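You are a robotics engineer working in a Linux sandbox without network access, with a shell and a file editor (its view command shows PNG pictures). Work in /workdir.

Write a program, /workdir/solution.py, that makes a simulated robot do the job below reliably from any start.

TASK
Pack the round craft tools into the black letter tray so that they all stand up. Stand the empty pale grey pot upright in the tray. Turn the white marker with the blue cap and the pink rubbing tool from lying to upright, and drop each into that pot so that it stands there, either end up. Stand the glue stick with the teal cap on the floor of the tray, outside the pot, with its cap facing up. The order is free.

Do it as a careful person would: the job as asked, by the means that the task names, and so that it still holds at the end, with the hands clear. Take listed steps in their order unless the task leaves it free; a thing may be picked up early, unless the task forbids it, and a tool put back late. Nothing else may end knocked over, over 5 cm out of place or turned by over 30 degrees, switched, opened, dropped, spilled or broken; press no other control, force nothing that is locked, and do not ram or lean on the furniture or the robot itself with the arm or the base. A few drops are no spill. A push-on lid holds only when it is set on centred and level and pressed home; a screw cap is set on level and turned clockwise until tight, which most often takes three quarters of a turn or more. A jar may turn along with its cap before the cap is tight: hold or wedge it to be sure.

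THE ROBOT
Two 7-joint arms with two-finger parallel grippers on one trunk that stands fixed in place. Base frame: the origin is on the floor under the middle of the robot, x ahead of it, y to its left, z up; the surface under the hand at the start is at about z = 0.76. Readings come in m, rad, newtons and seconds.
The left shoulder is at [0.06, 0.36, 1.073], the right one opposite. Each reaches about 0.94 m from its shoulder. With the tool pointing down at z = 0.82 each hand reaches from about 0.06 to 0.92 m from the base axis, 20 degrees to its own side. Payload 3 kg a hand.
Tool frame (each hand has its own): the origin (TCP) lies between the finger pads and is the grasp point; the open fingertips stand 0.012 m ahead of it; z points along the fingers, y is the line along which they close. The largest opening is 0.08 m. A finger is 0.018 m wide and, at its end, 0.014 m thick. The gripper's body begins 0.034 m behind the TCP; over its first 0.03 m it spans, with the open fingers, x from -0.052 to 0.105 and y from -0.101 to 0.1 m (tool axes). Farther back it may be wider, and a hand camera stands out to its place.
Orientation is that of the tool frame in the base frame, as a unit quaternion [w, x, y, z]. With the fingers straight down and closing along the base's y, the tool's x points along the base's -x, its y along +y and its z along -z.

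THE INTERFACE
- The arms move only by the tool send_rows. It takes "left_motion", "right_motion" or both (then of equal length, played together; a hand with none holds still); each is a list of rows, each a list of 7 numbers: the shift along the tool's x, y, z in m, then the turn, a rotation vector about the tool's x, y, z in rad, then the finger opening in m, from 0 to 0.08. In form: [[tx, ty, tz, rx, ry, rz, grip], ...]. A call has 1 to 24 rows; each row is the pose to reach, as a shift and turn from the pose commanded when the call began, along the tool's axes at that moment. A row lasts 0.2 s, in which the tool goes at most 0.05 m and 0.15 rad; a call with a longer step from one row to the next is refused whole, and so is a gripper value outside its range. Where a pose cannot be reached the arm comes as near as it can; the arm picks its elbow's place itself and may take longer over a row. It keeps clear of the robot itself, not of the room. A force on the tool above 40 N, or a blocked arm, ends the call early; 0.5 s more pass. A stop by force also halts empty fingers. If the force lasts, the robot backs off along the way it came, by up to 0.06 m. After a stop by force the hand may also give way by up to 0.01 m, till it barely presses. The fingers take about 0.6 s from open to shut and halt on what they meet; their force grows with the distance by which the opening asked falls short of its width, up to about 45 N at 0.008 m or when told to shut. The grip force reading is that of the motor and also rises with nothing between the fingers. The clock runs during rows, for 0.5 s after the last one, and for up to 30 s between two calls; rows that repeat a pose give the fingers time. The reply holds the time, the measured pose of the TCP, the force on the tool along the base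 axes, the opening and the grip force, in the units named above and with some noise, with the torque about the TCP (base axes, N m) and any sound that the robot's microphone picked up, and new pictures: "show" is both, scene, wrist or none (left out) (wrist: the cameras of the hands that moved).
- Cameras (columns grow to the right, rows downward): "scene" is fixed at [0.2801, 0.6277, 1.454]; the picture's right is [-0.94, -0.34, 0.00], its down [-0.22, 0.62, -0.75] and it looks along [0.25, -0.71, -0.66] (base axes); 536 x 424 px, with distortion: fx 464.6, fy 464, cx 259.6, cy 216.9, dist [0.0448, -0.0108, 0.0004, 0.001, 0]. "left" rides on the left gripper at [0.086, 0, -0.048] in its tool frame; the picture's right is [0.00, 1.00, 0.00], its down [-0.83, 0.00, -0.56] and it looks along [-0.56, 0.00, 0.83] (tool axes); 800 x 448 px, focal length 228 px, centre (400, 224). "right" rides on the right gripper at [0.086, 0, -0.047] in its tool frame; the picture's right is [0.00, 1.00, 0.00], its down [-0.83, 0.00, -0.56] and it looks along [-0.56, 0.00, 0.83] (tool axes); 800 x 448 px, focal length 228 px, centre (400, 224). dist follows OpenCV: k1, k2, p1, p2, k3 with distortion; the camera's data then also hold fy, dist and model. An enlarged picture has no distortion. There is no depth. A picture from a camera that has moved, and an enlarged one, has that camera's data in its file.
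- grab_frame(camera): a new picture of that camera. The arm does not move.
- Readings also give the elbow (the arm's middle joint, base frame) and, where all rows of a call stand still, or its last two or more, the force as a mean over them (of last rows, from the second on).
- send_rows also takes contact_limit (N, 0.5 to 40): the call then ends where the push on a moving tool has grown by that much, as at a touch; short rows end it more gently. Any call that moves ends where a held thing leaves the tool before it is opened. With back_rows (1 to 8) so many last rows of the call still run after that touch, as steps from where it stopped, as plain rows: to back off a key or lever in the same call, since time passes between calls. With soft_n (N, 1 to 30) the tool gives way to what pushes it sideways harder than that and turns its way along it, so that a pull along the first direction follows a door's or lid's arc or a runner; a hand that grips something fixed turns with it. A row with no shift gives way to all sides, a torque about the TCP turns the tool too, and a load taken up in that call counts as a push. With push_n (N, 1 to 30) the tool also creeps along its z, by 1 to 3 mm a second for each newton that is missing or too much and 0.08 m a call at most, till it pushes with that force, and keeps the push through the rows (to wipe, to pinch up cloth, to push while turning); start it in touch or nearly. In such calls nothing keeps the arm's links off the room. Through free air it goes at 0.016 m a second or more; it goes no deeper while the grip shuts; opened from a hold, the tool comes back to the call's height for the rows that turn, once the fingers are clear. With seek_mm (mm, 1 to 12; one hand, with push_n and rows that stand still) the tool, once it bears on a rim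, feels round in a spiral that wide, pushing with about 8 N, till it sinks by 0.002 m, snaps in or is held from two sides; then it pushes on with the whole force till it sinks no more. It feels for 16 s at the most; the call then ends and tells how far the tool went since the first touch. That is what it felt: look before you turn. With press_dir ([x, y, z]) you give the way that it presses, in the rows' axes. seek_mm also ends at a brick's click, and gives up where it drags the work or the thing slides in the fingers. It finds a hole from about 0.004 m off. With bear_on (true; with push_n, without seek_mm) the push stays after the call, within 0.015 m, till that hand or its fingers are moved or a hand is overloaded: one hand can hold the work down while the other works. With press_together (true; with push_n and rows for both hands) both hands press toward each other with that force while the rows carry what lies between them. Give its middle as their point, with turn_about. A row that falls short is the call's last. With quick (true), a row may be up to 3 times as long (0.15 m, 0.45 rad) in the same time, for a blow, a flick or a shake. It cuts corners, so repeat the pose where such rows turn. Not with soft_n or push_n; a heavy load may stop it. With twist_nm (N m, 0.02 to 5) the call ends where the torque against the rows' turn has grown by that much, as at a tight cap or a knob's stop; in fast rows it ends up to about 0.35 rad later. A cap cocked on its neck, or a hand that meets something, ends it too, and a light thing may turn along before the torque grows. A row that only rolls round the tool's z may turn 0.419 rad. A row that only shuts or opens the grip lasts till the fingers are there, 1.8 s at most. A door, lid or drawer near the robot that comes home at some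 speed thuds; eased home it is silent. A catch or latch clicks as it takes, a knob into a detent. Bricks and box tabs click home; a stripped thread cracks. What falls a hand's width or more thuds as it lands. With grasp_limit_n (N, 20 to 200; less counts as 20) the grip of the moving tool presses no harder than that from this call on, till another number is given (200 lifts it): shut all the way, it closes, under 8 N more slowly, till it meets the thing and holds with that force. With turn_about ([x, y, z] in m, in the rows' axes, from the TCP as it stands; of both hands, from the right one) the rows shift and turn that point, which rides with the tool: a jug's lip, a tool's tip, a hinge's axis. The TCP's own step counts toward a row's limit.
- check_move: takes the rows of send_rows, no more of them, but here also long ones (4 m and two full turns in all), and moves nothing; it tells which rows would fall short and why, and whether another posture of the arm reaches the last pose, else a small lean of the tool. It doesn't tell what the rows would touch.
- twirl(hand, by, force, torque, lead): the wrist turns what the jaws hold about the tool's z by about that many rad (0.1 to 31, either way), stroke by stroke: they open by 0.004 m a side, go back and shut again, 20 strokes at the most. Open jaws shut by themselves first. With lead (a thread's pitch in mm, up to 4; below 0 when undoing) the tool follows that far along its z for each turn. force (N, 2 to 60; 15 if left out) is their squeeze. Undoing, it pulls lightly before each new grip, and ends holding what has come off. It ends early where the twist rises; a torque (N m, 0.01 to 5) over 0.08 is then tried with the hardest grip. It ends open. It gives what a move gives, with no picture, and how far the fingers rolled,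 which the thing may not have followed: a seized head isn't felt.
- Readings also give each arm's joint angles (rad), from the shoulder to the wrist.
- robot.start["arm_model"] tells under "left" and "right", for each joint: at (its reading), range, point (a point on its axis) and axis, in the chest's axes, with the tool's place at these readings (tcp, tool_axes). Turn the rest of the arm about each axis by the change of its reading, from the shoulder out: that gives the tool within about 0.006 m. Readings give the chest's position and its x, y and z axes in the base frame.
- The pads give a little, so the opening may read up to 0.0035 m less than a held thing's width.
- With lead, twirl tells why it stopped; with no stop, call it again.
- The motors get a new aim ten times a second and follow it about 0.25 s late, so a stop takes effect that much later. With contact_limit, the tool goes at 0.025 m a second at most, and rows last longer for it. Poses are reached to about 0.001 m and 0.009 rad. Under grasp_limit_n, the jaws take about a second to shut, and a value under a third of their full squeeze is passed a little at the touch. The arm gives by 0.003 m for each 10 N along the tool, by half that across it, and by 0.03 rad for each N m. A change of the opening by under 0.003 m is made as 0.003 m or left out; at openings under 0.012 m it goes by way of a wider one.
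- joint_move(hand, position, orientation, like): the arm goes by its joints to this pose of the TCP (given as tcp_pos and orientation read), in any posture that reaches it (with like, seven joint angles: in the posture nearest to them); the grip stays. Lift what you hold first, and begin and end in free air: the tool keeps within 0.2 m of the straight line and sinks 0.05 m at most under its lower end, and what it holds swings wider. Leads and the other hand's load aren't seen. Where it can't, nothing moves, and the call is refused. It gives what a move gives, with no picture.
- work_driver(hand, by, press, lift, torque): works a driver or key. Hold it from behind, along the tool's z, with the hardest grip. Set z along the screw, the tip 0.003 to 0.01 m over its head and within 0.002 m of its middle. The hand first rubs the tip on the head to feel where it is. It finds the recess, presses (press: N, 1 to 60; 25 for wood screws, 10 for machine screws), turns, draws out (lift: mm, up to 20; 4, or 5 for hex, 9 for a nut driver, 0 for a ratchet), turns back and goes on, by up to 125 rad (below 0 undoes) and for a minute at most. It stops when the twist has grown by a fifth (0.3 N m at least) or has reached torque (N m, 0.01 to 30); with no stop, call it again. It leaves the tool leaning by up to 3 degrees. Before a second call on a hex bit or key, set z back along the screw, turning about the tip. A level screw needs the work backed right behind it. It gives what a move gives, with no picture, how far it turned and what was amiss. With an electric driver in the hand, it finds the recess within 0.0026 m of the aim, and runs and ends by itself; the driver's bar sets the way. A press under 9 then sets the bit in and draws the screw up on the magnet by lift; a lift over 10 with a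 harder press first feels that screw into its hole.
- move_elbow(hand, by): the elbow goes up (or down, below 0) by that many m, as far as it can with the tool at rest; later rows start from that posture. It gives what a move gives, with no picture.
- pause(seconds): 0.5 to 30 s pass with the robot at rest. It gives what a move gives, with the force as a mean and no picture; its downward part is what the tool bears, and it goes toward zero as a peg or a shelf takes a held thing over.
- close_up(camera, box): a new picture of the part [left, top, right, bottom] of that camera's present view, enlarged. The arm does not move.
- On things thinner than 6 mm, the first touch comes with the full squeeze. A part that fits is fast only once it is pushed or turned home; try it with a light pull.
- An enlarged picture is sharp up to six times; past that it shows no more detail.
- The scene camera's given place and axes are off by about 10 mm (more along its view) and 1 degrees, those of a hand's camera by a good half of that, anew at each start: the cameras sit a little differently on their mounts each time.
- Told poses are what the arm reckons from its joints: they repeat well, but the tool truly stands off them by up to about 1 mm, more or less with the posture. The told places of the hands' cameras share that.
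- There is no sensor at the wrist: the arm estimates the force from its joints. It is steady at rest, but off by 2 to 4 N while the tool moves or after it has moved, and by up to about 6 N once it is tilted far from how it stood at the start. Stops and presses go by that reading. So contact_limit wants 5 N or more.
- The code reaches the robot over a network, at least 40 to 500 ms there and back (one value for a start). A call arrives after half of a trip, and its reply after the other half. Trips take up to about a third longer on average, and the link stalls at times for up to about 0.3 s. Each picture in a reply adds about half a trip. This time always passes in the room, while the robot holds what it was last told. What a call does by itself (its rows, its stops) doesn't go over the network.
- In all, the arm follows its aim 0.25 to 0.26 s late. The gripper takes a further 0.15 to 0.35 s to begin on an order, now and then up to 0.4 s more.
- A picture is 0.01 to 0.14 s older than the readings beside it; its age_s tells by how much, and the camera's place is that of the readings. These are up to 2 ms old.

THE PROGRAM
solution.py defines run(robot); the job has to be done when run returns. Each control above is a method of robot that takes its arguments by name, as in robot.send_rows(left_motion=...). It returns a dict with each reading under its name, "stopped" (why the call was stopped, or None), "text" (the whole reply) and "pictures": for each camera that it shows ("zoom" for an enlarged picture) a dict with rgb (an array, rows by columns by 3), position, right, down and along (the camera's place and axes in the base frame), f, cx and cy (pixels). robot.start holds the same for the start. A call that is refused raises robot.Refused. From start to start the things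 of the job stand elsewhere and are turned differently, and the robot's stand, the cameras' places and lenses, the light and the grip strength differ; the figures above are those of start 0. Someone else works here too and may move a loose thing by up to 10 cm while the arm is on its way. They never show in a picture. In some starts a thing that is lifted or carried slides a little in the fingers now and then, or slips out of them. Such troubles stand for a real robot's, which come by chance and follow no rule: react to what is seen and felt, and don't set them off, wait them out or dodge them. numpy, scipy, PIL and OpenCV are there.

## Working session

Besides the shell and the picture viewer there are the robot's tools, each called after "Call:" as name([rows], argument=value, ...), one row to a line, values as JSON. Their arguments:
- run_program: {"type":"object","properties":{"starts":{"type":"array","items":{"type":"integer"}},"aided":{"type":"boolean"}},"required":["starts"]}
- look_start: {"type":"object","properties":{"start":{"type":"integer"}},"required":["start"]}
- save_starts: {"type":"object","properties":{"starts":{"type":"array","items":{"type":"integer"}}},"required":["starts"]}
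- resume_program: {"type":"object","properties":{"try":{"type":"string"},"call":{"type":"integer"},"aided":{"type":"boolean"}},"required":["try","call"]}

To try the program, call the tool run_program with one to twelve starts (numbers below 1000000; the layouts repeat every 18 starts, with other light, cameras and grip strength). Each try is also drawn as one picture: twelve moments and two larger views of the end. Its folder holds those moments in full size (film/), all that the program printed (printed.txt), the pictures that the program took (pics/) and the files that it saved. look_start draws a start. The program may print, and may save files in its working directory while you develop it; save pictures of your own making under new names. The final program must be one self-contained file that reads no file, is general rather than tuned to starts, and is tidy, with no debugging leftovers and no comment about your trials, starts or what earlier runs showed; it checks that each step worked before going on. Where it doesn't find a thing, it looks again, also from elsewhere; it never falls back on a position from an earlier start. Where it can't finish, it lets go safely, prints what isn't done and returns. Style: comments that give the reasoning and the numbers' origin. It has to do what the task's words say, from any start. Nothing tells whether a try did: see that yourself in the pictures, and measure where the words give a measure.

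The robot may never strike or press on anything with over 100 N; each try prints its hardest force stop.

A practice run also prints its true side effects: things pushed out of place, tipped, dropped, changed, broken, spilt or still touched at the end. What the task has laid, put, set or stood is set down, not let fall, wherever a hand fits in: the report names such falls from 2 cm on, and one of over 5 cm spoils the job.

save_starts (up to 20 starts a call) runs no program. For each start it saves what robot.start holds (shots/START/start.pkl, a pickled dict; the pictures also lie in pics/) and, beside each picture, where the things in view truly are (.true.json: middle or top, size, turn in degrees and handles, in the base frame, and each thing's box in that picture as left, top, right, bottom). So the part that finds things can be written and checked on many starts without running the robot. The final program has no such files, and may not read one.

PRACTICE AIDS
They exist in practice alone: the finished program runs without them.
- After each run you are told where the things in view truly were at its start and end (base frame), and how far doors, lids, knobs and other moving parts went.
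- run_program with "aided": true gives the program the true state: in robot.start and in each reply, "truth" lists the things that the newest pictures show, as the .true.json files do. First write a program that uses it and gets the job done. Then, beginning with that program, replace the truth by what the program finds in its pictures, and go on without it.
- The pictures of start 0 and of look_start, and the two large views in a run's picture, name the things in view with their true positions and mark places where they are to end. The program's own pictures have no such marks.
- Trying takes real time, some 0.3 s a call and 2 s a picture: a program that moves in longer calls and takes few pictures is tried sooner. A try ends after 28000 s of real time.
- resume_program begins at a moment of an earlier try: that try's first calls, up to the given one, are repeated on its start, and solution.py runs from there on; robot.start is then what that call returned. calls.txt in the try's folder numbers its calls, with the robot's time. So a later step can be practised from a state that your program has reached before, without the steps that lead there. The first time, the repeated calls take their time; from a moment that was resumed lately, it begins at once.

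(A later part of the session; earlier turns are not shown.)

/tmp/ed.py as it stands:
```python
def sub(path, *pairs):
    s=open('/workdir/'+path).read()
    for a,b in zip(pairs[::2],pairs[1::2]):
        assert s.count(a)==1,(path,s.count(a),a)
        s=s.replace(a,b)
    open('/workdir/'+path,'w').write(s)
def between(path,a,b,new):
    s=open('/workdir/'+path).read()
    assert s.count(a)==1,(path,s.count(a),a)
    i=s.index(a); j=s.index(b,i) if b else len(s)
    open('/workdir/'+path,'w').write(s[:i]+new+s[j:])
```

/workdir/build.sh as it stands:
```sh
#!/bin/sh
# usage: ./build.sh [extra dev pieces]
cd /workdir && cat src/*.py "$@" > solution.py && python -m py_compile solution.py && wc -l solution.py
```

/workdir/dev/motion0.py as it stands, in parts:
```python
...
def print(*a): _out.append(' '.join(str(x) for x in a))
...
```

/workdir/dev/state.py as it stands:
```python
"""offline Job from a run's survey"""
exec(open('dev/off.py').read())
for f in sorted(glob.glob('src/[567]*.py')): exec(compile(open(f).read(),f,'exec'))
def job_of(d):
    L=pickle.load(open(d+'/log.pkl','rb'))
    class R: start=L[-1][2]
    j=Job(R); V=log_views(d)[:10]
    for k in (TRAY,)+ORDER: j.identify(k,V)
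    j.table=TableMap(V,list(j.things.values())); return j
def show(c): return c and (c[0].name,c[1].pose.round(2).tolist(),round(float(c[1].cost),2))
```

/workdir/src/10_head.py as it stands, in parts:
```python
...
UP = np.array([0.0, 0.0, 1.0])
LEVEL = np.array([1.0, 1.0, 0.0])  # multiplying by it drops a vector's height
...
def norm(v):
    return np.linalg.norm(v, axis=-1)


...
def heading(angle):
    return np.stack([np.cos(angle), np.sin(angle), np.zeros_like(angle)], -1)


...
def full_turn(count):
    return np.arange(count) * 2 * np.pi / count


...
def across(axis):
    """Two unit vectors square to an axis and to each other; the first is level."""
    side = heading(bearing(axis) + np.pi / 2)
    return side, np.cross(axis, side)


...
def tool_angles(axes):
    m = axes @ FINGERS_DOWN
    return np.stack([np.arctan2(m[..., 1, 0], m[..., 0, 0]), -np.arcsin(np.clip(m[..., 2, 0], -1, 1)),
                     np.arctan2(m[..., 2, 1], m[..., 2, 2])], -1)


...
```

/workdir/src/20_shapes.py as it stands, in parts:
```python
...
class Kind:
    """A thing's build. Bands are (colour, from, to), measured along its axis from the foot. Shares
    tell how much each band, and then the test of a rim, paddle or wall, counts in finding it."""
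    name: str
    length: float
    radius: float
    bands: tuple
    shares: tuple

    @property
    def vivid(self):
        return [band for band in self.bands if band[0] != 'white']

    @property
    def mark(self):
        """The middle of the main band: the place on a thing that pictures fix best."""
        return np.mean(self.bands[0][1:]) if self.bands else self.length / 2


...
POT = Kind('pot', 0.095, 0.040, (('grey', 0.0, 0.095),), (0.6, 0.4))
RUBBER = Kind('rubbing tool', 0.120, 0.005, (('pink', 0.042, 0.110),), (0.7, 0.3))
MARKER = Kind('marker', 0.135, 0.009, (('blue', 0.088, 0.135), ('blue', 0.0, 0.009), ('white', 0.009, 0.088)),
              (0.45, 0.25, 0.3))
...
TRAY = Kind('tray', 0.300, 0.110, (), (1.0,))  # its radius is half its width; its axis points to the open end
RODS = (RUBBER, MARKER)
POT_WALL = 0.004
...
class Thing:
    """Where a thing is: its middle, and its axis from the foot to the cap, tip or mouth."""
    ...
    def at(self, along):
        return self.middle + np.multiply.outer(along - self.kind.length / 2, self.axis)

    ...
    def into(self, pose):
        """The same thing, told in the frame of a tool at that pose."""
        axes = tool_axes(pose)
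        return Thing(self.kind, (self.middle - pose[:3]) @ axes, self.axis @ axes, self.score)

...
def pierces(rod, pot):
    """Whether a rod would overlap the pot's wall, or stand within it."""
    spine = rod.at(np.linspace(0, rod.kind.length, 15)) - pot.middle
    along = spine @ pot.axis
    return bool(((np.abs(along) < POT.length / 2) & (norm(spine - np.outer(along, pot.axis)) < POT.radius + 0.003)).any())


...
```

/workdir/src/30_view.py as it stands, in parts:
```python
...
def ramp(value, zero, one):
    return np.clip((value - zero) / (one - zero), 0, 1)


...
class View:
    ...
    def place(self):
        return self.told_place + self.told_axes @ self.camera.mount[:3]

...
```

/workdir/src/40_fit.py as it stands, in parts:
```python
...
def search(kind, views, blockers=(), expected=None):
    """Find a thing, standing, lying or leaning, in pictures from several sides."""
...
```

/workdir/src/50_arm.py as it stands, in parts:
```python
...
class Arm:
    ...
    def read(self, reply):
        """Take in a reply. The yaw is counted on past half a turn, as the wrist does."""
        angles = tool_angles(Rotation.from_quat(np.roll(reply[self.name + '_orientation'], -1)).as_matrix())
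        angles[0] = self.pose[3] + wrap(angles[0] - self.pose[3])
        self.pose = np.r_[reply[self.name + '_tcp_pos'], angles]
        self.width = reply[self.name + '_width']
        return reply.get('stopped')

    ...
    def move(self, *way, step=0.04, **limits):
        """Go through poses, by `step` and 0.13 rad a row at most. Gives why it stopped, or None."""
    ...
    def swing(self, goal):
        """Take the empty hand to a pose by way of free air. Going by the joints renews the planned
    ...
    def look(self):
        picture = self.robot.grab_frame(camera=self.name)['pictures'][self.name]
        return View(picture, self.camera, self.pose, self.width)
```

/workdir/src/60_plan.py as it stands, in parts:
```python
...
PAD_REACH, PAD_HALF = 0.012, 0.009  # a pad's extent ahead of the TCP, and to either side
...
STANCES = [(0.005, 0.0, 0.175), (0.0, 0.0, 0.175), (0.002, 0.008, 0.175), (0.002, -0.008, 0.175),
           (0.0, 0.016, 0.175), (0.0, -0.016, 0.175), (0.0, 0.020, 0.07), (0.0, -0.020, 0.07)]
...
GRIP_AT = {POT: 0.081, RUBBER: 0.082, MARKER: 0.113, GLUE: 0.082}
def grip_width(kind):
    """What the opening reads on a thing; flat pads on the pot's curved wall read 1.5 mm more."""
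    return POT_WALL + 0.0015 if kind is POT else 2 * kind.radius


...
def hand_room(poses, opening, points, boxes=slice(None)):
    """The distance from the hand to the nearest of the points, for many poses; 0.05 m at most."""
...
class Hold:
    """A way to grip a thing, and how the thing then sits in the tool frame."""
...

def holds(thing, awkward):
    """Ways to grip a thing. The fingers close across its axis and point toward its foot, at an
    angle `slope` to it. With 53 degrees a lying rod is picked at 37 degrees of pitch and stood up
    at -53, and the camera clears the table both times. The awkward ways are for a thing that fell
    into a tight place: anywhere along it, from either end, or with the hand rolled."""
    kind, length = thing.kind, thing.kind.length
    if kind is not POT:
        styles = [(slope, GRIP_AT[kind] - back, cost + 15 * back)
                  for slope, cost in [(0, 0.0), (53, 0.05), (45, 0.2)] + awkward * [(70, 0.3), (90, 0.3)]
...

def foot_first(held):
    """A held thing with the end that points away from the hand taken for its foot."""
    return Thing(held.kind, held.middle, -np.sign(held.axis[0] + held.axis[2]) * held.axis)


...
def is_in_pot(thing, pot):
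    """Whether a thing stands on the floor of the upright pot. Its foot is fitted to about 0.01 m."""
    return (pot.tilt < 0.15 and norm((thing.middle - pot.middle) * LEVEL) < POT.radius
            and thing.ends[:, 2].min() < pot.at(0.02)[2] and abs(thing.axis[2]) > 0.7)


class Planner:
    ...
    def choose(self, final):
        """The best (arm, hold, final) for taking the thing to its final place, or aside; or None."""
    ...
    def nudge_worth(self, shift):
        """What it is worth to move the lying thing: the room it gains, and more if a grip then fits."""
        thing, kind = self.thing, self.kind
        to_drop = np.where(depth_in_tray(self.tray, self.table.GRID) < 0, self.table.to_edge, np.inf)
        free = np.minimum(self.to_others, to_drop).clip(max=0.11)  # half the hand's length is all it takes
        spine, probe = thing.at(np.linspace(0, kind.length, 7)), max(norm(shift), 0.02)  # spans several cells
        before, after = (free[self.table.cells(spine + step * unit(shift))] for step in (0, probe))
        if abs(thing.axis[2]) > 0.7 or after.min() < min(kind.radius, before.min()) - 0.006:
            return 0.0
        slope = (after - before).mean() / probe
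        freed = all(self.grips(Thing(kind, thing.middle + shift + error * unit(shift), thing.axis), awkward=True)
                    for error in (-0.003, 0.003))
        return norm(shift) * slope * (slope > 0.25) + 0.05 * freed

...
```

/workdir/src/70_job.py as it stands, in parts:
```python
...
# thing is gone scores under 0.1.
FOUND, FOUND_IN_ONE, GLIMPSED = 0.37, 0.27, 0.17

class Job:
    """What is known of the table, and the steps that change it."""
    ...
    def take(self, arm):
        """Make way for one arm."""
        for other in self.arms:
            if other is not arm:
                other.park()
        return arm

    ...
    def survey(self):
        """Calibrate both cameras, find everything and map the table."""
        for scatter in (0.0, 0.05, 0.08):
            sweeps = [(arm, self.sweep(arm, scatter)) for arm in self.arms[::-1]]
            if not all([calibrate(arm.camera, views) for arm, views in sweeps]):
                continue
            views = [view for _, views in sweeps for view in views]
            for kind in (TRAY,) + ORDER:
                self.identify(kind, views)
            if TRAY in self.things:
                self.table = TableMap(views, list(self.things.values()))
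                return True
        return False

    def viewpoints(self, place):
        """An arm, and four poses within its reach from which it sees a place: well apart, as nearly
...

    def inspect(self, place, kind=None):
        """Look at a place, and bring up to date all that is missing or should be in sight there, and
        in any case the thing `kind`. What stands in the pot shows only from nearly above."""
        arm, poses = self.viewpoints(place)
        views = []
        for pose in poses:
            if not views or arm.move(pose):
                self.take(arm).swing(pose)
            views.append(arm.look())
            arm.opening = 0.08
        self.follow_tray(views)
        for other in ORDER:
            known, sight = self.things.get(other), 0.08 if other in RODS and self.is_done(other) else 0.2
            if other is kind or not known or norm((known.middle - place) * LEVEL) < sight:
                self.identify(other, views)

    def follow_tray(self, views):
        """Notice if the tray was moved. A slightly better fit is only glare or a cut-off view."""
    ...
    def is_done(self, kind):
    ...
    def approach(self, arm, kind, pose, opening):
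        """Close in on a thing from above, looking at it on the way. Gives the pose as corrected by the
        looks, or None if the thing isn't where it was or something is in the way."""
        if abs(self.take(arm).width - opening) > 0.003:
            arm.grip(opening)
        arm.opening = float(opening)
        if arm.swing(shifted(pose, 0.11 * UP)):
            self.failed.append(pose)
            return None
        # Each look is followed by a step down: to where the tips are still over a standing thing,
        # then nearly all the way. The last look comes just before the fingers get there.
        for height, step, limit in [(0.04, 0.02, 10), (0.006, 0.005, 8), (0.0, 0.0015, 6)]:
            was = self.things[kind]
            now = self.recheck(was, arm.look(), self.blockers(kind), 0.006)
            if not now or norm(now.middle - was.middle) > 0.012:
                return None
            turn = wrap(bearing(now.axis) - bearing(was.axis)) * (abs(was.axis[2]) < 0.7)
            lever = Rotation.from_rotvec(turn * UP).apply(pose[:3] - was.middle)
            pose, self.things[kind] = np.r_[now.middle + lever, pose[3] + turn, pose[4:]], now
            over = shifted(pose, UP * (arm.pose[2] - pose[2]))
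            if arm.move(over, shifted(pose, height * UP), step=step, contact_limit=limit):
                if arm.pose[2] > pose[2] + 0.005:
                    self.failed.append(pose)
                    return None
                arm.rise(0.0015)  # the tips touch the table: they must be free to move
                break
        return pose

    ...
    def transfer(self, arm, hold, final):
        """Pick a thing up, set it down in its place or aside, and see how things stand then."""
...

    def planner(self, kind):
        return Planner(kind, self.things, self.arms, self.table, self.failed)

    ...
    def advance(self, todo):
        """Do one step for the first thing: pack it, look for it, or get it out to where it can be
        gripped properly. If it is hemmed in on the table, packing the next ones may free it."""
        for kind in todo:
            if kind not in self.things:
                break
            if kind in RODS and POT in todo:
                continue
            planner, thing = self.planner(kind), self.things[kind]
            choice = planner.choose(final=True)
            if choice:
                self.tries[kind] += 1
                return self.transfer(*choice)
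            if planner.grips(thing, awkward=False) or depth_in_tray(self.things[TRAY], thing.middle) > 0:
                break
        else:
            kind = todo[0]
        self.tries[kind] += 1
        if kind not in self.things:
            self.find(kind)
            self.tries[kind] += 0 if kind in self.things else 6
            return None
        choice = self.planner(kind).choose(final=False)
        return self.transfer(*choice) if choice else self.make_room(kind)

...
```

View /tmp/a.png

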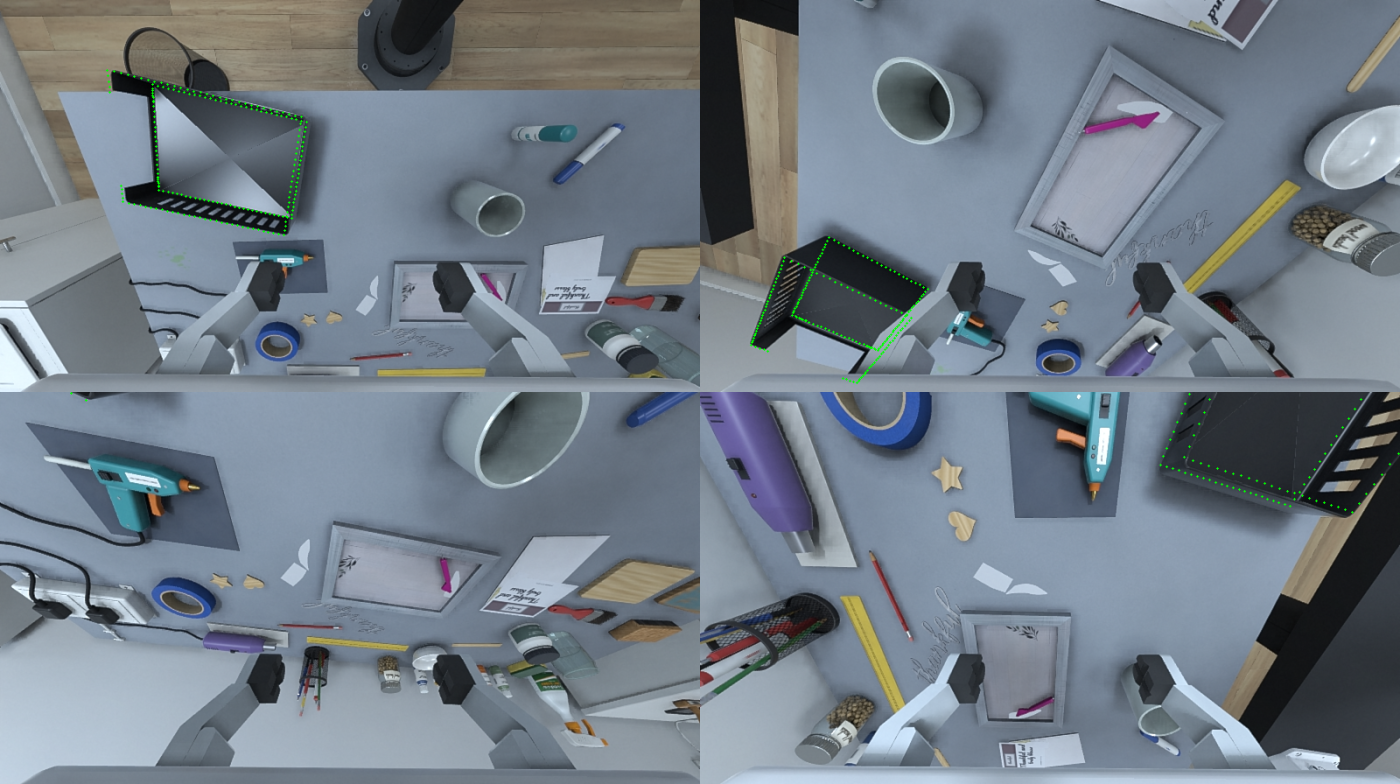

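```bash
cd /workdir && python - <<'E'
exec(open('dev/ed.py').read())
J='src/70_job.py'; P='src/60_plan.py'
sub(J,'''            views = [view for _, views in sweeps for view in views]
''','''            views = [view for _, views in sweeps for view in views]
            tray = search(TRAY, views)
            if tray.score < PLAIN_SIGHT:
                views += self.look_around(tray.middle)
''',
"FOUND, FOUND_IN_ONE, GLIMPSED = 0.37, 0.27, 0.17","PLAIN_SIGHT, FOUND, FOUND_IN_ONE, GLIMPSED = 0.5, 0.37, 0.27, 0.17")
between(J,'    def inspect(self, place','        self.follow_tray(views)','''    def look_around(self, place):
        """Four pictures of a place. On the way the fingers open, out of the camera's sight."""
        arm, poses = self.viewpoints(place)
        views = []
        for pose in poses:
            if not views or arm.move(pose):
                self.take(arm).swing(pose)
            views.append(arm.look())
            arm.opening = 0.08
        return views

    def inspect(self, place, kind=None):
        """Look at a place, and bring up to date all that is missing or should be in sight there, and
        in any case the thing `kind`. What stands in the pot shows only from nearly above."""
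        views = self.look_around(place)
''')
sub(J,'''                self.tries[kind] += 1
                return self.transfer(*choice)
''','''                self.tries[kind] += 1
                self.transfer(*choice)
                return self.straighten(kind)
''','''    def planner(self, kind):''','''    def straighten(self, kind):
        """Stand a rod up again whose foot has skidded across the pot: it then leans by 0.5 to 0.6 rad,
        with its middle near the pot's. As it stands even so, two tries will do."""
        for _ in range(2):
            if kind in RODS and self.is_done(kind):
                rod, pot = self.things[kind], self.things[POT]
                skidded = abs(rod.axis[2]) < np.cos(0.47) and norm((rod.middle - pot.middle) * LEVEL) < 0.013
                choice = skidded and self.planner(kind).choose(final=True)
                if choice:
                    self.transfer(*choice)

    def planner(self, kind):''')
between(P,'def holds(thing, awkward):','def foot_first','''def grip_styles(thing, awkward):
    """Where and how a thing may be gripped, as (slope, distance from the foot, lift, cost). The fingers
    close across its axis and point toward its foot, at the angle `slope` to it; the TCP is `lift`
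    over the axis. With 53 degrees a lying rod is picked at 37 degrees of pitch and stood up at -53,
    and the camera clears the table both times."""
    kind, usual = thing.kind, GRIP_AT[thing.kind]
    if kind is POT and thing.tilt < 0.4:  # too wide, so its wall is pinched; higher up if it holds a rod
        return [(0, usual, 0.0, 0.0), (0, kind.length - 0.003, 0.0, 0.5)]
    if kind is POT:  # lying, only its very rim can be
        return [(slope, kind.length - depth, 0.0, 30 * (0.009 - depth))
                for slope in (0, 40, 46, 53) for depth in (0.009, 0.006, 0.003)]
    styles = [(slope, usual - back, 0.0, cost + 15 * back)
              for slope, cost in [(0, 0.0), (53, 0.05), (45, 0.2)] + awkward * [(70, 0.3), (90, 0.3)]
              for back in [0.0] + awkward * [0.012, 0.03, 0.05, 0.07] if slope or not back]
    if kind is RUBBER and not thing.lies:  # down in the pot, only the fingertips get at it
        styles += [(slope, usual + more, 0.012, 0.1) for slope in (25, 35) for more in (0.0, 0.006, 0.012)]
    return styles


def holds(thing, awkward):
    """Ways to grip a thing. The awkward ones are for a thing that fell into a tight place: anywhere
    along it, from either end, with the hand rolled or the fingers barely open."""
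    kind, length = thing.kind, thing.kind.length
    side, up = across(thing.axis)
    ends = [1, -1] if kind is MARKER or (awkward and kind is not POT) else [1]
    walls = np.array([1, -1]) * (POT.radius - POT_WALL / 2) if kind is POT else [0]
    found = []
    for (slope, reach, lift, cost), spin, end in product(grip_styles(thing, awkward), full_turn(36), ends):
        slope, top, inward = np.radians(slope), end * thing.axis, np.sin(spin) * side - np.cos(spin) * up
        x, z = -np.sin(slope) * top - np.cos(slope) * inward, np.sin(slope) * inward - np.cos(slope) * top
        y = np.cross(z, x)
        yaw, pitch, roll = tool_angles(np.column_stack([x, y, z]))
        along = length / 2 + end * (reach - length / 2)
        if not -0.95 < pitch < 0.9 or abs(roll) > (0.55 if awkward else 0.15) or (kind is RUBBER and along < 0.045):
            continue
        for wall, spare in product(walls, [0.012, 0.004] if awkward or lift else [0.012]):
            opening = round(grip_width(kind) + 2 * spare, 3)
            # On a lying rod the fingertips stop 1 mm short of its underside, but go 6 mm below its axis.
            tips = PAD_REACH * abs(z[2]) + PAD_HALF * abs(x[2]) + (opening / 2 + 0.014) * abs(y[2])
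            height = max(lift, thing.lies * (tips - max(kind.radius - 0.001, 0.006)))
            bite = PAD_REACH * np.sin(slope) + PAD_HALF * np.cos(slope) - height * norm(top * LEVEL)
            if bite > (0.0015 if awkward else 0.004):
                pose = np.r_[thing.at(along) + wall * y + height * UP, yaw, pitch, roll]
                held = thing.into(pose)
                held.middle[1] = -wall  # the closing fingers centre it
                own_cost = cost + abs(roll) + 40 * (0.012 - spare) + ramp(bite, 0.004, 0.0)
                found.append(Hold(pose, opening, held, own_cost))
    return found


''')
sub('src/20_shapes.py','''    @property
    def mark(self):
        return self.at(''','''    @property
    def lies(self):
        return abs(self.axis[2]) < 0.7

    @property
    def mark(self):
        return self.at(''')
sub(P,"and abs(thing.axis[2]) > 0.7)","and not thing.lies)","if abs(thing.axis[2]) > 0.7 or after","if not thing.lies or after")
sub(J,"* (abs(was.axis[2]) < 0.7)","* was.lies")
E
cat > /tmp/t.py <<'E'
exec(open('dev/state.py').read())
j=job_of('runs/014_start101'); T=j.things
T[POT]=Thing(POT,np.array([.53,-.164,.8115]),UP)
for k,cases in [(RUBBER,[((.526,-.165,.816),33,-125),((.526,-.168,.816),31,-129),((.525,-.168,.817),28,-128),((.529,-.162,.813),40,-124)]),(MARKER,[((.525,-.17,.830),30,-130),((.535,-.158,.830),150,-130)])]:
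  old=T[k]
  for m,t,y in cases:
    T[k]=Thing(k,np.array(m),heading(np.radians(y))*np.sin(np.radians(t))+UP*np.cos(np.radians(t)))
    p=j.planner(k); c=p.choose(True); print(show(c), c and (c[1].opening,c[1].pose[2],hand_room(c[1].pose[None],c[1].opening,p.obstacles),c[1].held.middle,c[1].held.axis))
  T[k]=old
E
python /tmp/t.py; cat dev/drop.py
```

```text
('left', [0.52, -0.18, 0.85, -2.18, 0.14, 0.0], 0.42) (0.018, np.float64(0.8514827759024718), array([0.002]), array([0.01 , 0.   , 0.037]), array([-0.423, -0.   , -0.906]))
('left', [0.52, -0.18, 0.85, -2.25, 0.1, -0.0], 0.42) (0.018, np.float64(0.8520006844196591), array([0.003]), array([0.011, 0.   , 0.037]), array([-0.423,  0.   , -0.906]))
('left', [0.52, -0.18, 0.86, -2.39, 0.05, -0.08], 0.5) (0.018, np.float64(0.8590202181572035), array([0.002]), array([0.014, 0.   , 0.043]), array([-0.423, -0.   , -0.906]))
('left', [0.52, -0.18, 0.85, -2.16, 0.09, -0.0], 0.42) (0.018, np.float64(0.8510455110660452), array([0.003]), array([0.018, 0.   , 0.04 ]), array([-0.574, -0.   , -0.819]))
('left', [0.51, -0.19, 0.87, -2.27, 0.52, -0.0], 0.0) (0.042, np.float64(0.8694041558721919), array([0.002]), array([-0.   ,  0.   ,  0.045]), array([ 0., -0., -1.]))
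('right', [0.55, -0.14, 0.87, 0.87, 0.52, -0.0], 0.0) (0.042, np.float64(0.8694041558721919), array([0.002]), array([-0.   ,  0.   ,  0.045]), array([0., 0., 1.]))


# ---- development: deliberate drops over the tray
_dl = Job.deliver
def _deliver(self, arm, final):
    if not hasattr(self, '_drops'):
        self._rng = np.random.default_rng(int(abs(self.robot.start['pictures']['scene']['position'][0]) * 1e5))
        self._drops = set(self._rng.choice(4, 2, replace=False, p=DROP_P))
    if self.held is None or not self.holding(arm) or ORDER.index(self.held.kind) not in self._drops or not final:
        return _dl(self, arm, final)
    k, g, tray = self.held.kind, self._rng, self.things[TRAY]
    for _ in range(300):
        u, v = g.uniform(-.1, .1), g.choice([-1, 1]) * g.uniform(.04, .095)
        p = tray.middle + u * tray.axis + v * across(tray.axis)[0]
        goal = arm.pose.copy()
        if k in RODS: goal[3] = bearing(tray.axis) + g.integers(-1, 2) * np.pi + g.normal() * .25
        else: goal[4] = g.choice([-.6, .6]); goal[3] = g.uniform(-1.5, 1.5)
        goal[:3] = p + (.075 if k in RODS else .125) * UP - tool_axes(goal) @ self.held.middle
        if (k is POT or norm((p - self.things[POT].middle) * LEVEL) > .1) and np.isfinite(self.carrier(arm).pose_costs([arm], goal[None], .04)).all(): break
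    if arm.move(*self.carrier(arm).carry_path(arm, self.held, goal), step=.035): return False
    self._drops.discard(ORDER.index(k))
    arm.move(goal, step=.02); arm.grip(.04); arm.rise(.06); arm.grip(0.0); _say('DROPPED', k.name)
    return False
Job.deliver = _deliver
DROP_P = [.25, .25, .25, .25]
```

```bash
cd /workdir && sed -i 's/pose_costs(\[arm\], goal\[None\], .04))/pose_costs(goal[None], .04)[self.arms.index(arm)])/' dev/drop.py && cat > dev/skid.py <<'E'


# ---- development: the first release of each rod has its foot behind the middle
_good, _bad_done, _tr, _st = list(STANCES), set(), Job.transfer, Job.straighten
def _transfer(self, arm, hold, final):
    k = hold.held.kind
    STANCES[:] = _good if k in _bad_done else [(-0.02 if k is RUBBER else -0.018, 0.0, 0.22)]
    _tr(self, arm, hold, final)
    STANCES[:] = _good
    if k in RODS and k in self.things and pierces(self.things[k], self.things[POT]): _bad_done.add(k)
Job.transfer = _transfer
E
./build.sh dev/trace.py dev/skid.py
```

```text
1737 solution.py
```

Call:
run_program(starts=[101,94,85,91,77,86], aided=true)

```text
start 101: the program ran to its end; ended at 304 s after 163 calls; force stops 0; side effects: none; picture: runs/015_start101/film.png
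truly, at the start (base frame, m): brush pot middle [0.63, 0.012, 0.807], turned 176.0 degrees; tray top [0.523, -0.246, 0.764], turned -30.0 degrees; marker pen middle [0.574, 0.181, 0.769], turned -140.0 degrees; burnisher middle [0.819, 0.128, 0.772], turned -140.0 degrees; glue stick middle [0.487, 0.008, 0.808], turned -75.0 degrees; glue gun switch middle [0.735, -0.39, 0.792], slid to 0.0 (shut 0.0, open 0.008); letter tray middle [0.523, -0.246, 0.792], turned -30.0 degrees; hot glue gun middle [0.77, -0.355, 0.775], turned -90.0 degrees; loaded glue stick middle [0.735, -0.423, 0.776], slid to 0.0 (shut 0.0, open 0.05); glue gun trigger middle [0.77, -0.358, 0.775], slid to -0.0 (shut 0.0, open 0.012); silicone glue mat middle [0.775, -0.37, 0.761], turned -88.0 degrees
truly, at the end (base frame, m): brush pot middle [0.563, -0.179, 0.811], turned 180.0 degrees; tray top [0.523, -0.246, 0.764], turned -30.0 degrees; marker pen middle [0.555, -0.179, 0.83], turned -140.0 degrees; burnisher middle [0.553, -0.192, 0.824], turned -127.0 degrees; glue stick middle [0.479, -0.286, 0.812], turned -70.0 degrees
truly, parts that move: glue gun switch slides from 0 (shut) to 8 (open) mm: 0 at the start, 0 to 0 on the way, 0 at the end; loaded glue stick slides from 0 (shut) to 50 (open) mm: 0 at the start, 0 to 0 on the way, 0 at the end; glue gun trigger slides from 0 (shut) to 12 (open) mm: -0 at the start, -0 to -0 on the way, -0 at the end
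All four things stand in the tray.
tries [1, 1, 1, 1] cpu 55 lean [20, 30]

start 94: the program ran to its end; ended at 469 s after 274 calls; force stops 0; side effects: none; picture: runs/015_start94/film.png
truly, at the start (base frame, m): brush pot middle [0.536, 0.164, 0.807], turned 91.0 degrees; tray top [0.496, -0.41, 0.764], turned 17.0 degrees; marker pen middle [0.575, 0.277, 0.769], turned 132.0 degrees; burnisher middle [0.819, 0.028, 0.772], turned -140.0 degrees; glue stick middle [0.498, -0.045, 0.808], turned -81.0 degrees; letter tray middle [0.496, -0.41, 0.792], turned 17.0 degrees
truly, at the end (base frame, m): brush pot middle [0.536, -0.411, 0.811], turned 94.0 degrees; tray top [0.496, -0.41, 0.764], turned 17.0 degrees; marker pen middle [0.532, -0.396, 0.832], turned -96.0 degrees; burnisher middle [0.543, -0.407, 0.819], turned -69.0 degrees; glue stick middle [0.459, -0.34, 0.812], turned -82.0 degrees; letter tray middle [0.496, -0.41, 0.792], turned 17.0 degrees
truly, parts that move: glue gun trigger slides from 0 (shut) to 12 (open) mm: -0 at the start, -0 to -0 on the way, -0 at the end; glue gun switch slides from 0 (shut) to 8 (open) mm: 0 at the start, 0 to 0 on the way, 0 at the end; loaded glue stick slides from 0 (shut) to 50 (open) mm: 0 at the start, 0 to 0 on the way, 0 at the end
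All four things stand in the tray.
tries [1, 1, 4, 1] cpu 74 lean [30, 25]

start 85: the program ran to its end; ended at 449 s after 242 calls; force stops 0; side effects: none; picture: runs/015_start85/film.png
truly, at the start (base frame, m): brush pot middle [0.599, -0.004, 0.807], turned -153.0 degrees; tray top [0.476, -0.262, 0.764], turned -25.0 degrees; marker pen middle [0.468, 0.039, 0.769], turned -69.0 degrees; burnisher middle [0.769, 0.078, 0.772], turned -140.0 degrees; glue stick middle [0.375, 0.031, 0.808], turned 44.0 degrees; letter tray middle [0.476, -0.262, 0.792], turned -25.0 degrees; white backing board middle [0.733, 0.268, 0.761], turned -77.0 degrees; spent backing paper middle [0.762, 0.234, 0.763], its own corners [[0.734, 0.248, 0.763], [0.732, 0.222, 0.763], [0.79, 0.225, 0.763], [0.792, 0.241, 0.763]], 100% lying open; olive sprig transfer middle [0.79, 0.113, 0.767], its own corners [[0.79, 0.126, 0.767], [0.754, 0.097, 0.767], [0.823, 0.111, 0.767], [0.828, 0.13, 0.767]], 100% lying open; glue gun switch middle [0.685, -0.44, 0.792], slid to 0.0 (shut 0.0, open 0.008)
truly, at the end (base frame, m): brush pot middle [0.494, -0.206, 0.811], turned -154.0 degrees; tray top [0.476, -0.262, 0.764], turned -25.0 degrees; marker pen middle [0.486, -0.223, 0.833], turned 25.0 degrees; burnisher middle [0.487, -0.197, 0.819], turned -138.0 degrees; glue stick middle [0.575, -0.196, 0.812], turned 39.0 degrees; old wood plaque middle [0.7, 0.665, 0.766], turned -94.0 degrees
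truly, parts that move: glue gun switch slides from 0 (shut) to 8 (open) mm: 0 at the start, 0 to 0 on the way, 0 at the end; glue gun trigger slides from 0 (shut) to 12 (open) mm: -0 at the start, -0 to -0 on the way, -0 at the end; loaded glue stick slides from 0 (shut) to 50 (open) mm: 0 at the start, 0 to 0 on the way, 0 at the end
All four things stand in the tray.
tries [1, 3, 1, 1] cpu 63 lean [24, 23]

start 91: the program ran to its end; ended at 425 s after 250 calls; force stops 0; side effects: none; picture: runs/015_start91/film.png
truly, at the start (base frame, m): brush pot middle [0.547, -0.004, 0.807], turned -162.0 degrees; tray top [0.462, -0.496, 0.764], turned -13.0 degrees; marker pen middle [0.456, 0.202, 0.769], turned -38.0 degrees; burnisher middle [0.769, 0.078, 0.772], turned -140.0 degrees; glue stick middle [0.416, 0.067, 0.808], turned 47.0 degrees; letter tray middle [0.462, -0.496, 0.792], turned -13.0 degrees; glue gun switch middle [0.685, -0.44, 0.792], slid to 0.0 (shut 0.0, open 0.008)
truly, at the end (base frame, m): brush pot middle [0.482, -0.423, 0.811], turned -165.0 degrees; tray top [0.462, -0.496, 0.764], turned -13.0 degrees; marker pen middle [0.482, -0.416, 0.835], turned 103.0 degrees; burnisher middle [0.478, -0.407, 0.827], turned 117.0 degrees; glue stick middle [0.46, -0.553, 0.812], turned 47.0 degrees; letter tray middle [0.462, -0.496, 0.792], turned -13.0 degrees; old wood plaque middle [0.7, 0.665, 0.766], turned -94.0 degrees
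truly, parts that move: glue gun switch slides from 0 (shut) to 8 (open) mm: 0 at the start, 0 to 0 on the way, 0 at the end; glue gun trigger slides from 0 (shut) to 12 (open) mm: -0 at the start, -0 to -0 on the way, -0 at the end; loaded glue stick slides from 0 (shut) to 50 (open) mm: 0 at the start, 0 to 0 on the way, 0 at the end
All four things stand in the tray.
tries [1, 1, 3, 1] cpu 67 lean [22, 18]

start 77: the program ran to its end; ended at 349 s after 178 calls; force stops 0; side effects: none; picture: runs/015_start77/film.png
truly, at the start (base frame, m): brush pot middle [0.589, 0.035, 0.807], turned -164.0 degrees; tray top [0.456, -0.209, 0.764], turned 92.0 degrees; marker pen middle [0.392, 0.038, 0.769], turned -112.0 degrees; burnisher middle [0.769, 0.078, 0.772], turned -140.0 degrees; glue stick middle [0.505, 0.017, 0.808], turned -97.0 degrees; letter tray middle [0.456, -0.209, 0.792], turned 92.0 degrees; white backing board middle [0.733, 0.268, 0.761], turned -77.0 degrees; spent backing paper middle [0.762, 0.234, 0.763], its own corners [[0.734, 0.248, 0.763], [0.732, 0.222, 0.763], [0.79, 0.225, 0.763], [0.792, 0.241, 0.763]], 100% lying open; glue gun switch middle [0.685, -0.44, 0.792], slid to 0.0 (shut 0.0, open 0.008); olive sprig transfer middle [0.79, 0.113, 0.767], its own corners [[0.79, 0.126, 0.767], [0.754, 0.097, 0.767], [0.823, 0.111, 0.767], [0.828, 0.13, 0.767]], 100% lying open
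truly, at the end (base frame, m): brush pot middle [0.531, -0.198, 0.811], turned -163.0 degrees; tray top [0.456, -0.209, 0.764], turned 92.0 degrees; marker pen middle [0.524, -0.193, 0.83], turned 5.0 degrees; burnisher middle [0.519, -0.21, 0.824], turned -146.0 degrees; glue stick middle [0.412, -0.179, 0.812], turned -97.0 degrees
truly, parts that move: glue gun switch slides from 0 (shut) to 8 (open) mm: 0 at the start, 0 to 0 on the way, 0 at the end; glue gun trigger slides from 0 (shut) to 12 (open) mm: -0 at the start, -0 to -0 on the way, -0 at the end; loaded glue stick slides from 0 (shut) to 50 (open) mm: 0 at the start, 0 to 0 on the way, 0 at the end
All four things stand in the tray.
tries [2, 1, 1, 1] cpu 57 lean [19, 30]

start 86: the program ran to its end; ended at 360 s after 203 calls; force stops 0; side effects: none; picture: runs/015_start86/film.png
truly, at the start (base frame, m): brush pot middle [0.548, 0.026, 0.807], turned -123.0 degrees; tray top [0.53, -0.273, 0.764], turned -180.0 degrees; marker pen middle [0.505, 0.37, 0.769], turned -175.0 degrees; burnisher middle [0.769, 0.128, 0.772], turned -140.0 degrees; glue stick middle [0.577, 0.144, 0.808], turned -30.0 degrees; letter tray middle [0.53, -0.273, 0.792], turned -180.0 degrees; white backing board middle [0.733, 0.318, 0.761], turned -77.0 degrees; spent backing paper middle [0.762, 0.284, 0.763], its own corners [[0.734, 0.298, 0.763], [0.732, 0.272, 0.763], [0.79, 0.274, 0.763], [0.792, 0.29, 0.763]], 100% lying open; glue gun switch middle [0.685, -0.39, 0.792], slid to 0.0 (shut 0.0, open 0.008); small leaf transfer middle [0.782, -0.144, 0.76], its own corners [[0.746, -0.139, 0.76], [0.769, -0.155, 0.76], [0.796, -0.154, 0.76], [0.818, -0.136, 0.76]], 100% lying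 open; glue gun trigger middle [0.72, -0.358, 0.775], slid to -0.0 (shut 0.0, open 0.012)
truly, at the end (base frame, m): brush pot middle [0.509, -0.201, 0.811], turned -123.0 degrees; tray top [0.53, -0.273, 0.764], turned -180.0 degrees; marker pen middle [0.51, -0.204, 0.833], turned 168.0 degrees; burnisher middle [0.499, -0.193, 0.817], turned -139.0 degrees; glue stick middle [0.589, -0.175, 0.812], turned -35.0 degrees
truly, parts that move: glue gun switch slides from 0 (shut) to 8 (open) mm: 0 at the start, 0 to 0 on the way, 0 at the end; glue gun trigger slides from 0 (shut) to 12 (open) mm: -0 at the start, -0 to -0 on the way, -0 at the end; loaded glue stick slides from 0 (shut) to 50 (open) mm: 0 at the start, 0 to 0 on the way, 0 at the end
All four things stand in the tray.
tries [1, 1, 1, 1] cpu 59 lean [29, 22]
```

```bash
cd /workdir && ls && ls runs | tail -20 && cat build.sh && wc -l src/*.py && cat dev/skid.py dev/brief.py
```

```text
__pycache__
build.sh
dev
pics
runs
shots
solution.py
src
start0
summ.py
013_start94
013_start96
014_start100
014_start101
014_start107
014_start109
014_start77
014_start78
014_start81
014_start85
014_start86
014_start87
014_start88
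014_start93
015_start101
015_start77
015_start85
015_start86
015_start91
015_start94
#!/bin/sh
# usage: ./build.sh [extra dev pieces]
cd /workdir && cat src/*.py "$@" > solution.py && python -m py_compile solution.py && wc -l solution.py
   98 src/10_head.py
  127 src/20_shapes.py
   85 src/30_view.py
  105 src/35_survey.py
  293 src/40_fit.py
  130 src/50_arm.py
  397 src/60_plan.py
  422 src/70_job.py
 1657 total


# ---- development: the first release of each rod has its foot behind the middle
_good, _bad_done, _tr, _st = list(STANCES), set(), Job.transfer, Job.straighten
def _transfer(self, arm, hold, final):
    k = hold.held.kind
    STANCES[:] = _good if k in _bad_done else [(-0.02 if k is RUBBER else -0.018, 0.0, 0.22)]
    _tr(self, arm, hold, final)
    STANCES[:] = _good
    if k in RODS and k in self.things and pierces(self.things[k], self.things[POT]): _bad_done.add(k)
Job.transfer = _transfer
"""print the notable lines of out.txt"""
import sys,re
for d in sys.argv[1:]:
    print('==',d); last=None
    for l in open(d+'/out.txt'):
        l=re.sub(r' +',' ',l.rstrip()).replace('[ ','[').replace(' ]',']').replace('array',''); l=re.sub(r'(?<![0-9])0\.','.',l)
        m=re.search(r'sc ([-\d.]+) ERR \[([^\]]*)\]',l)
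        if m:
            e=max(abs(int(x)) for x in m.group(2).split()); sc=float(m.group(1))
            if e<(8 if ' rub ' in l else 5) and sc>(0.42 if 'search' in l else 0.29) and not re.search(r'inhand d \[[^\]]*\] \.(0[1-9]|[1-9])',l): continue
        elif (m:=re.search(r'sc ([-\d.]+)',l)):
            if float(m.group(1))>(0.42 if 'search' in l else 0.29) and not re.search(r'inhand d \[[^\]]*\] \.(0[1-9]|[1-9])',l): continue
        if re.search(r'cal True| carry |target \[\. \. \.\] \[\.[4-9]|lower True -?[0-3]?\.| grip .0(0[4-69]|1[0,5-9]|2[234])',l): continue
        if 'STOP' in l and 'force on the tool' in l and re.search(r"'step': .0015",l): continue
        if 'swing stop' in l and last and 'STOP' in last: continue
        if 'fell short' in l and last and 'fell short' in last: continue
        if re.search(r'(CHOOSE|ASIDE).*None|grip .0 None|DELIVER aside False|track tra.*sc .[0-2]',l): continue
        if 'left the tool' in l: l=l.split('STOP')[0]+'SLIP'
        if 'DELIVER' in l and last and ('SLIP' in last or 'DELIVER' in last) and 'False' in l: continue
        if 'done:' in l: print('   ',l.split('done:')[1].replace("'",''),end='\n') if False else None; continue
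        l=re.sub(r' [\d.]+ s ',' ',l) if 'CHOOSE' in l else l
        last=l; print(l[:170])
```

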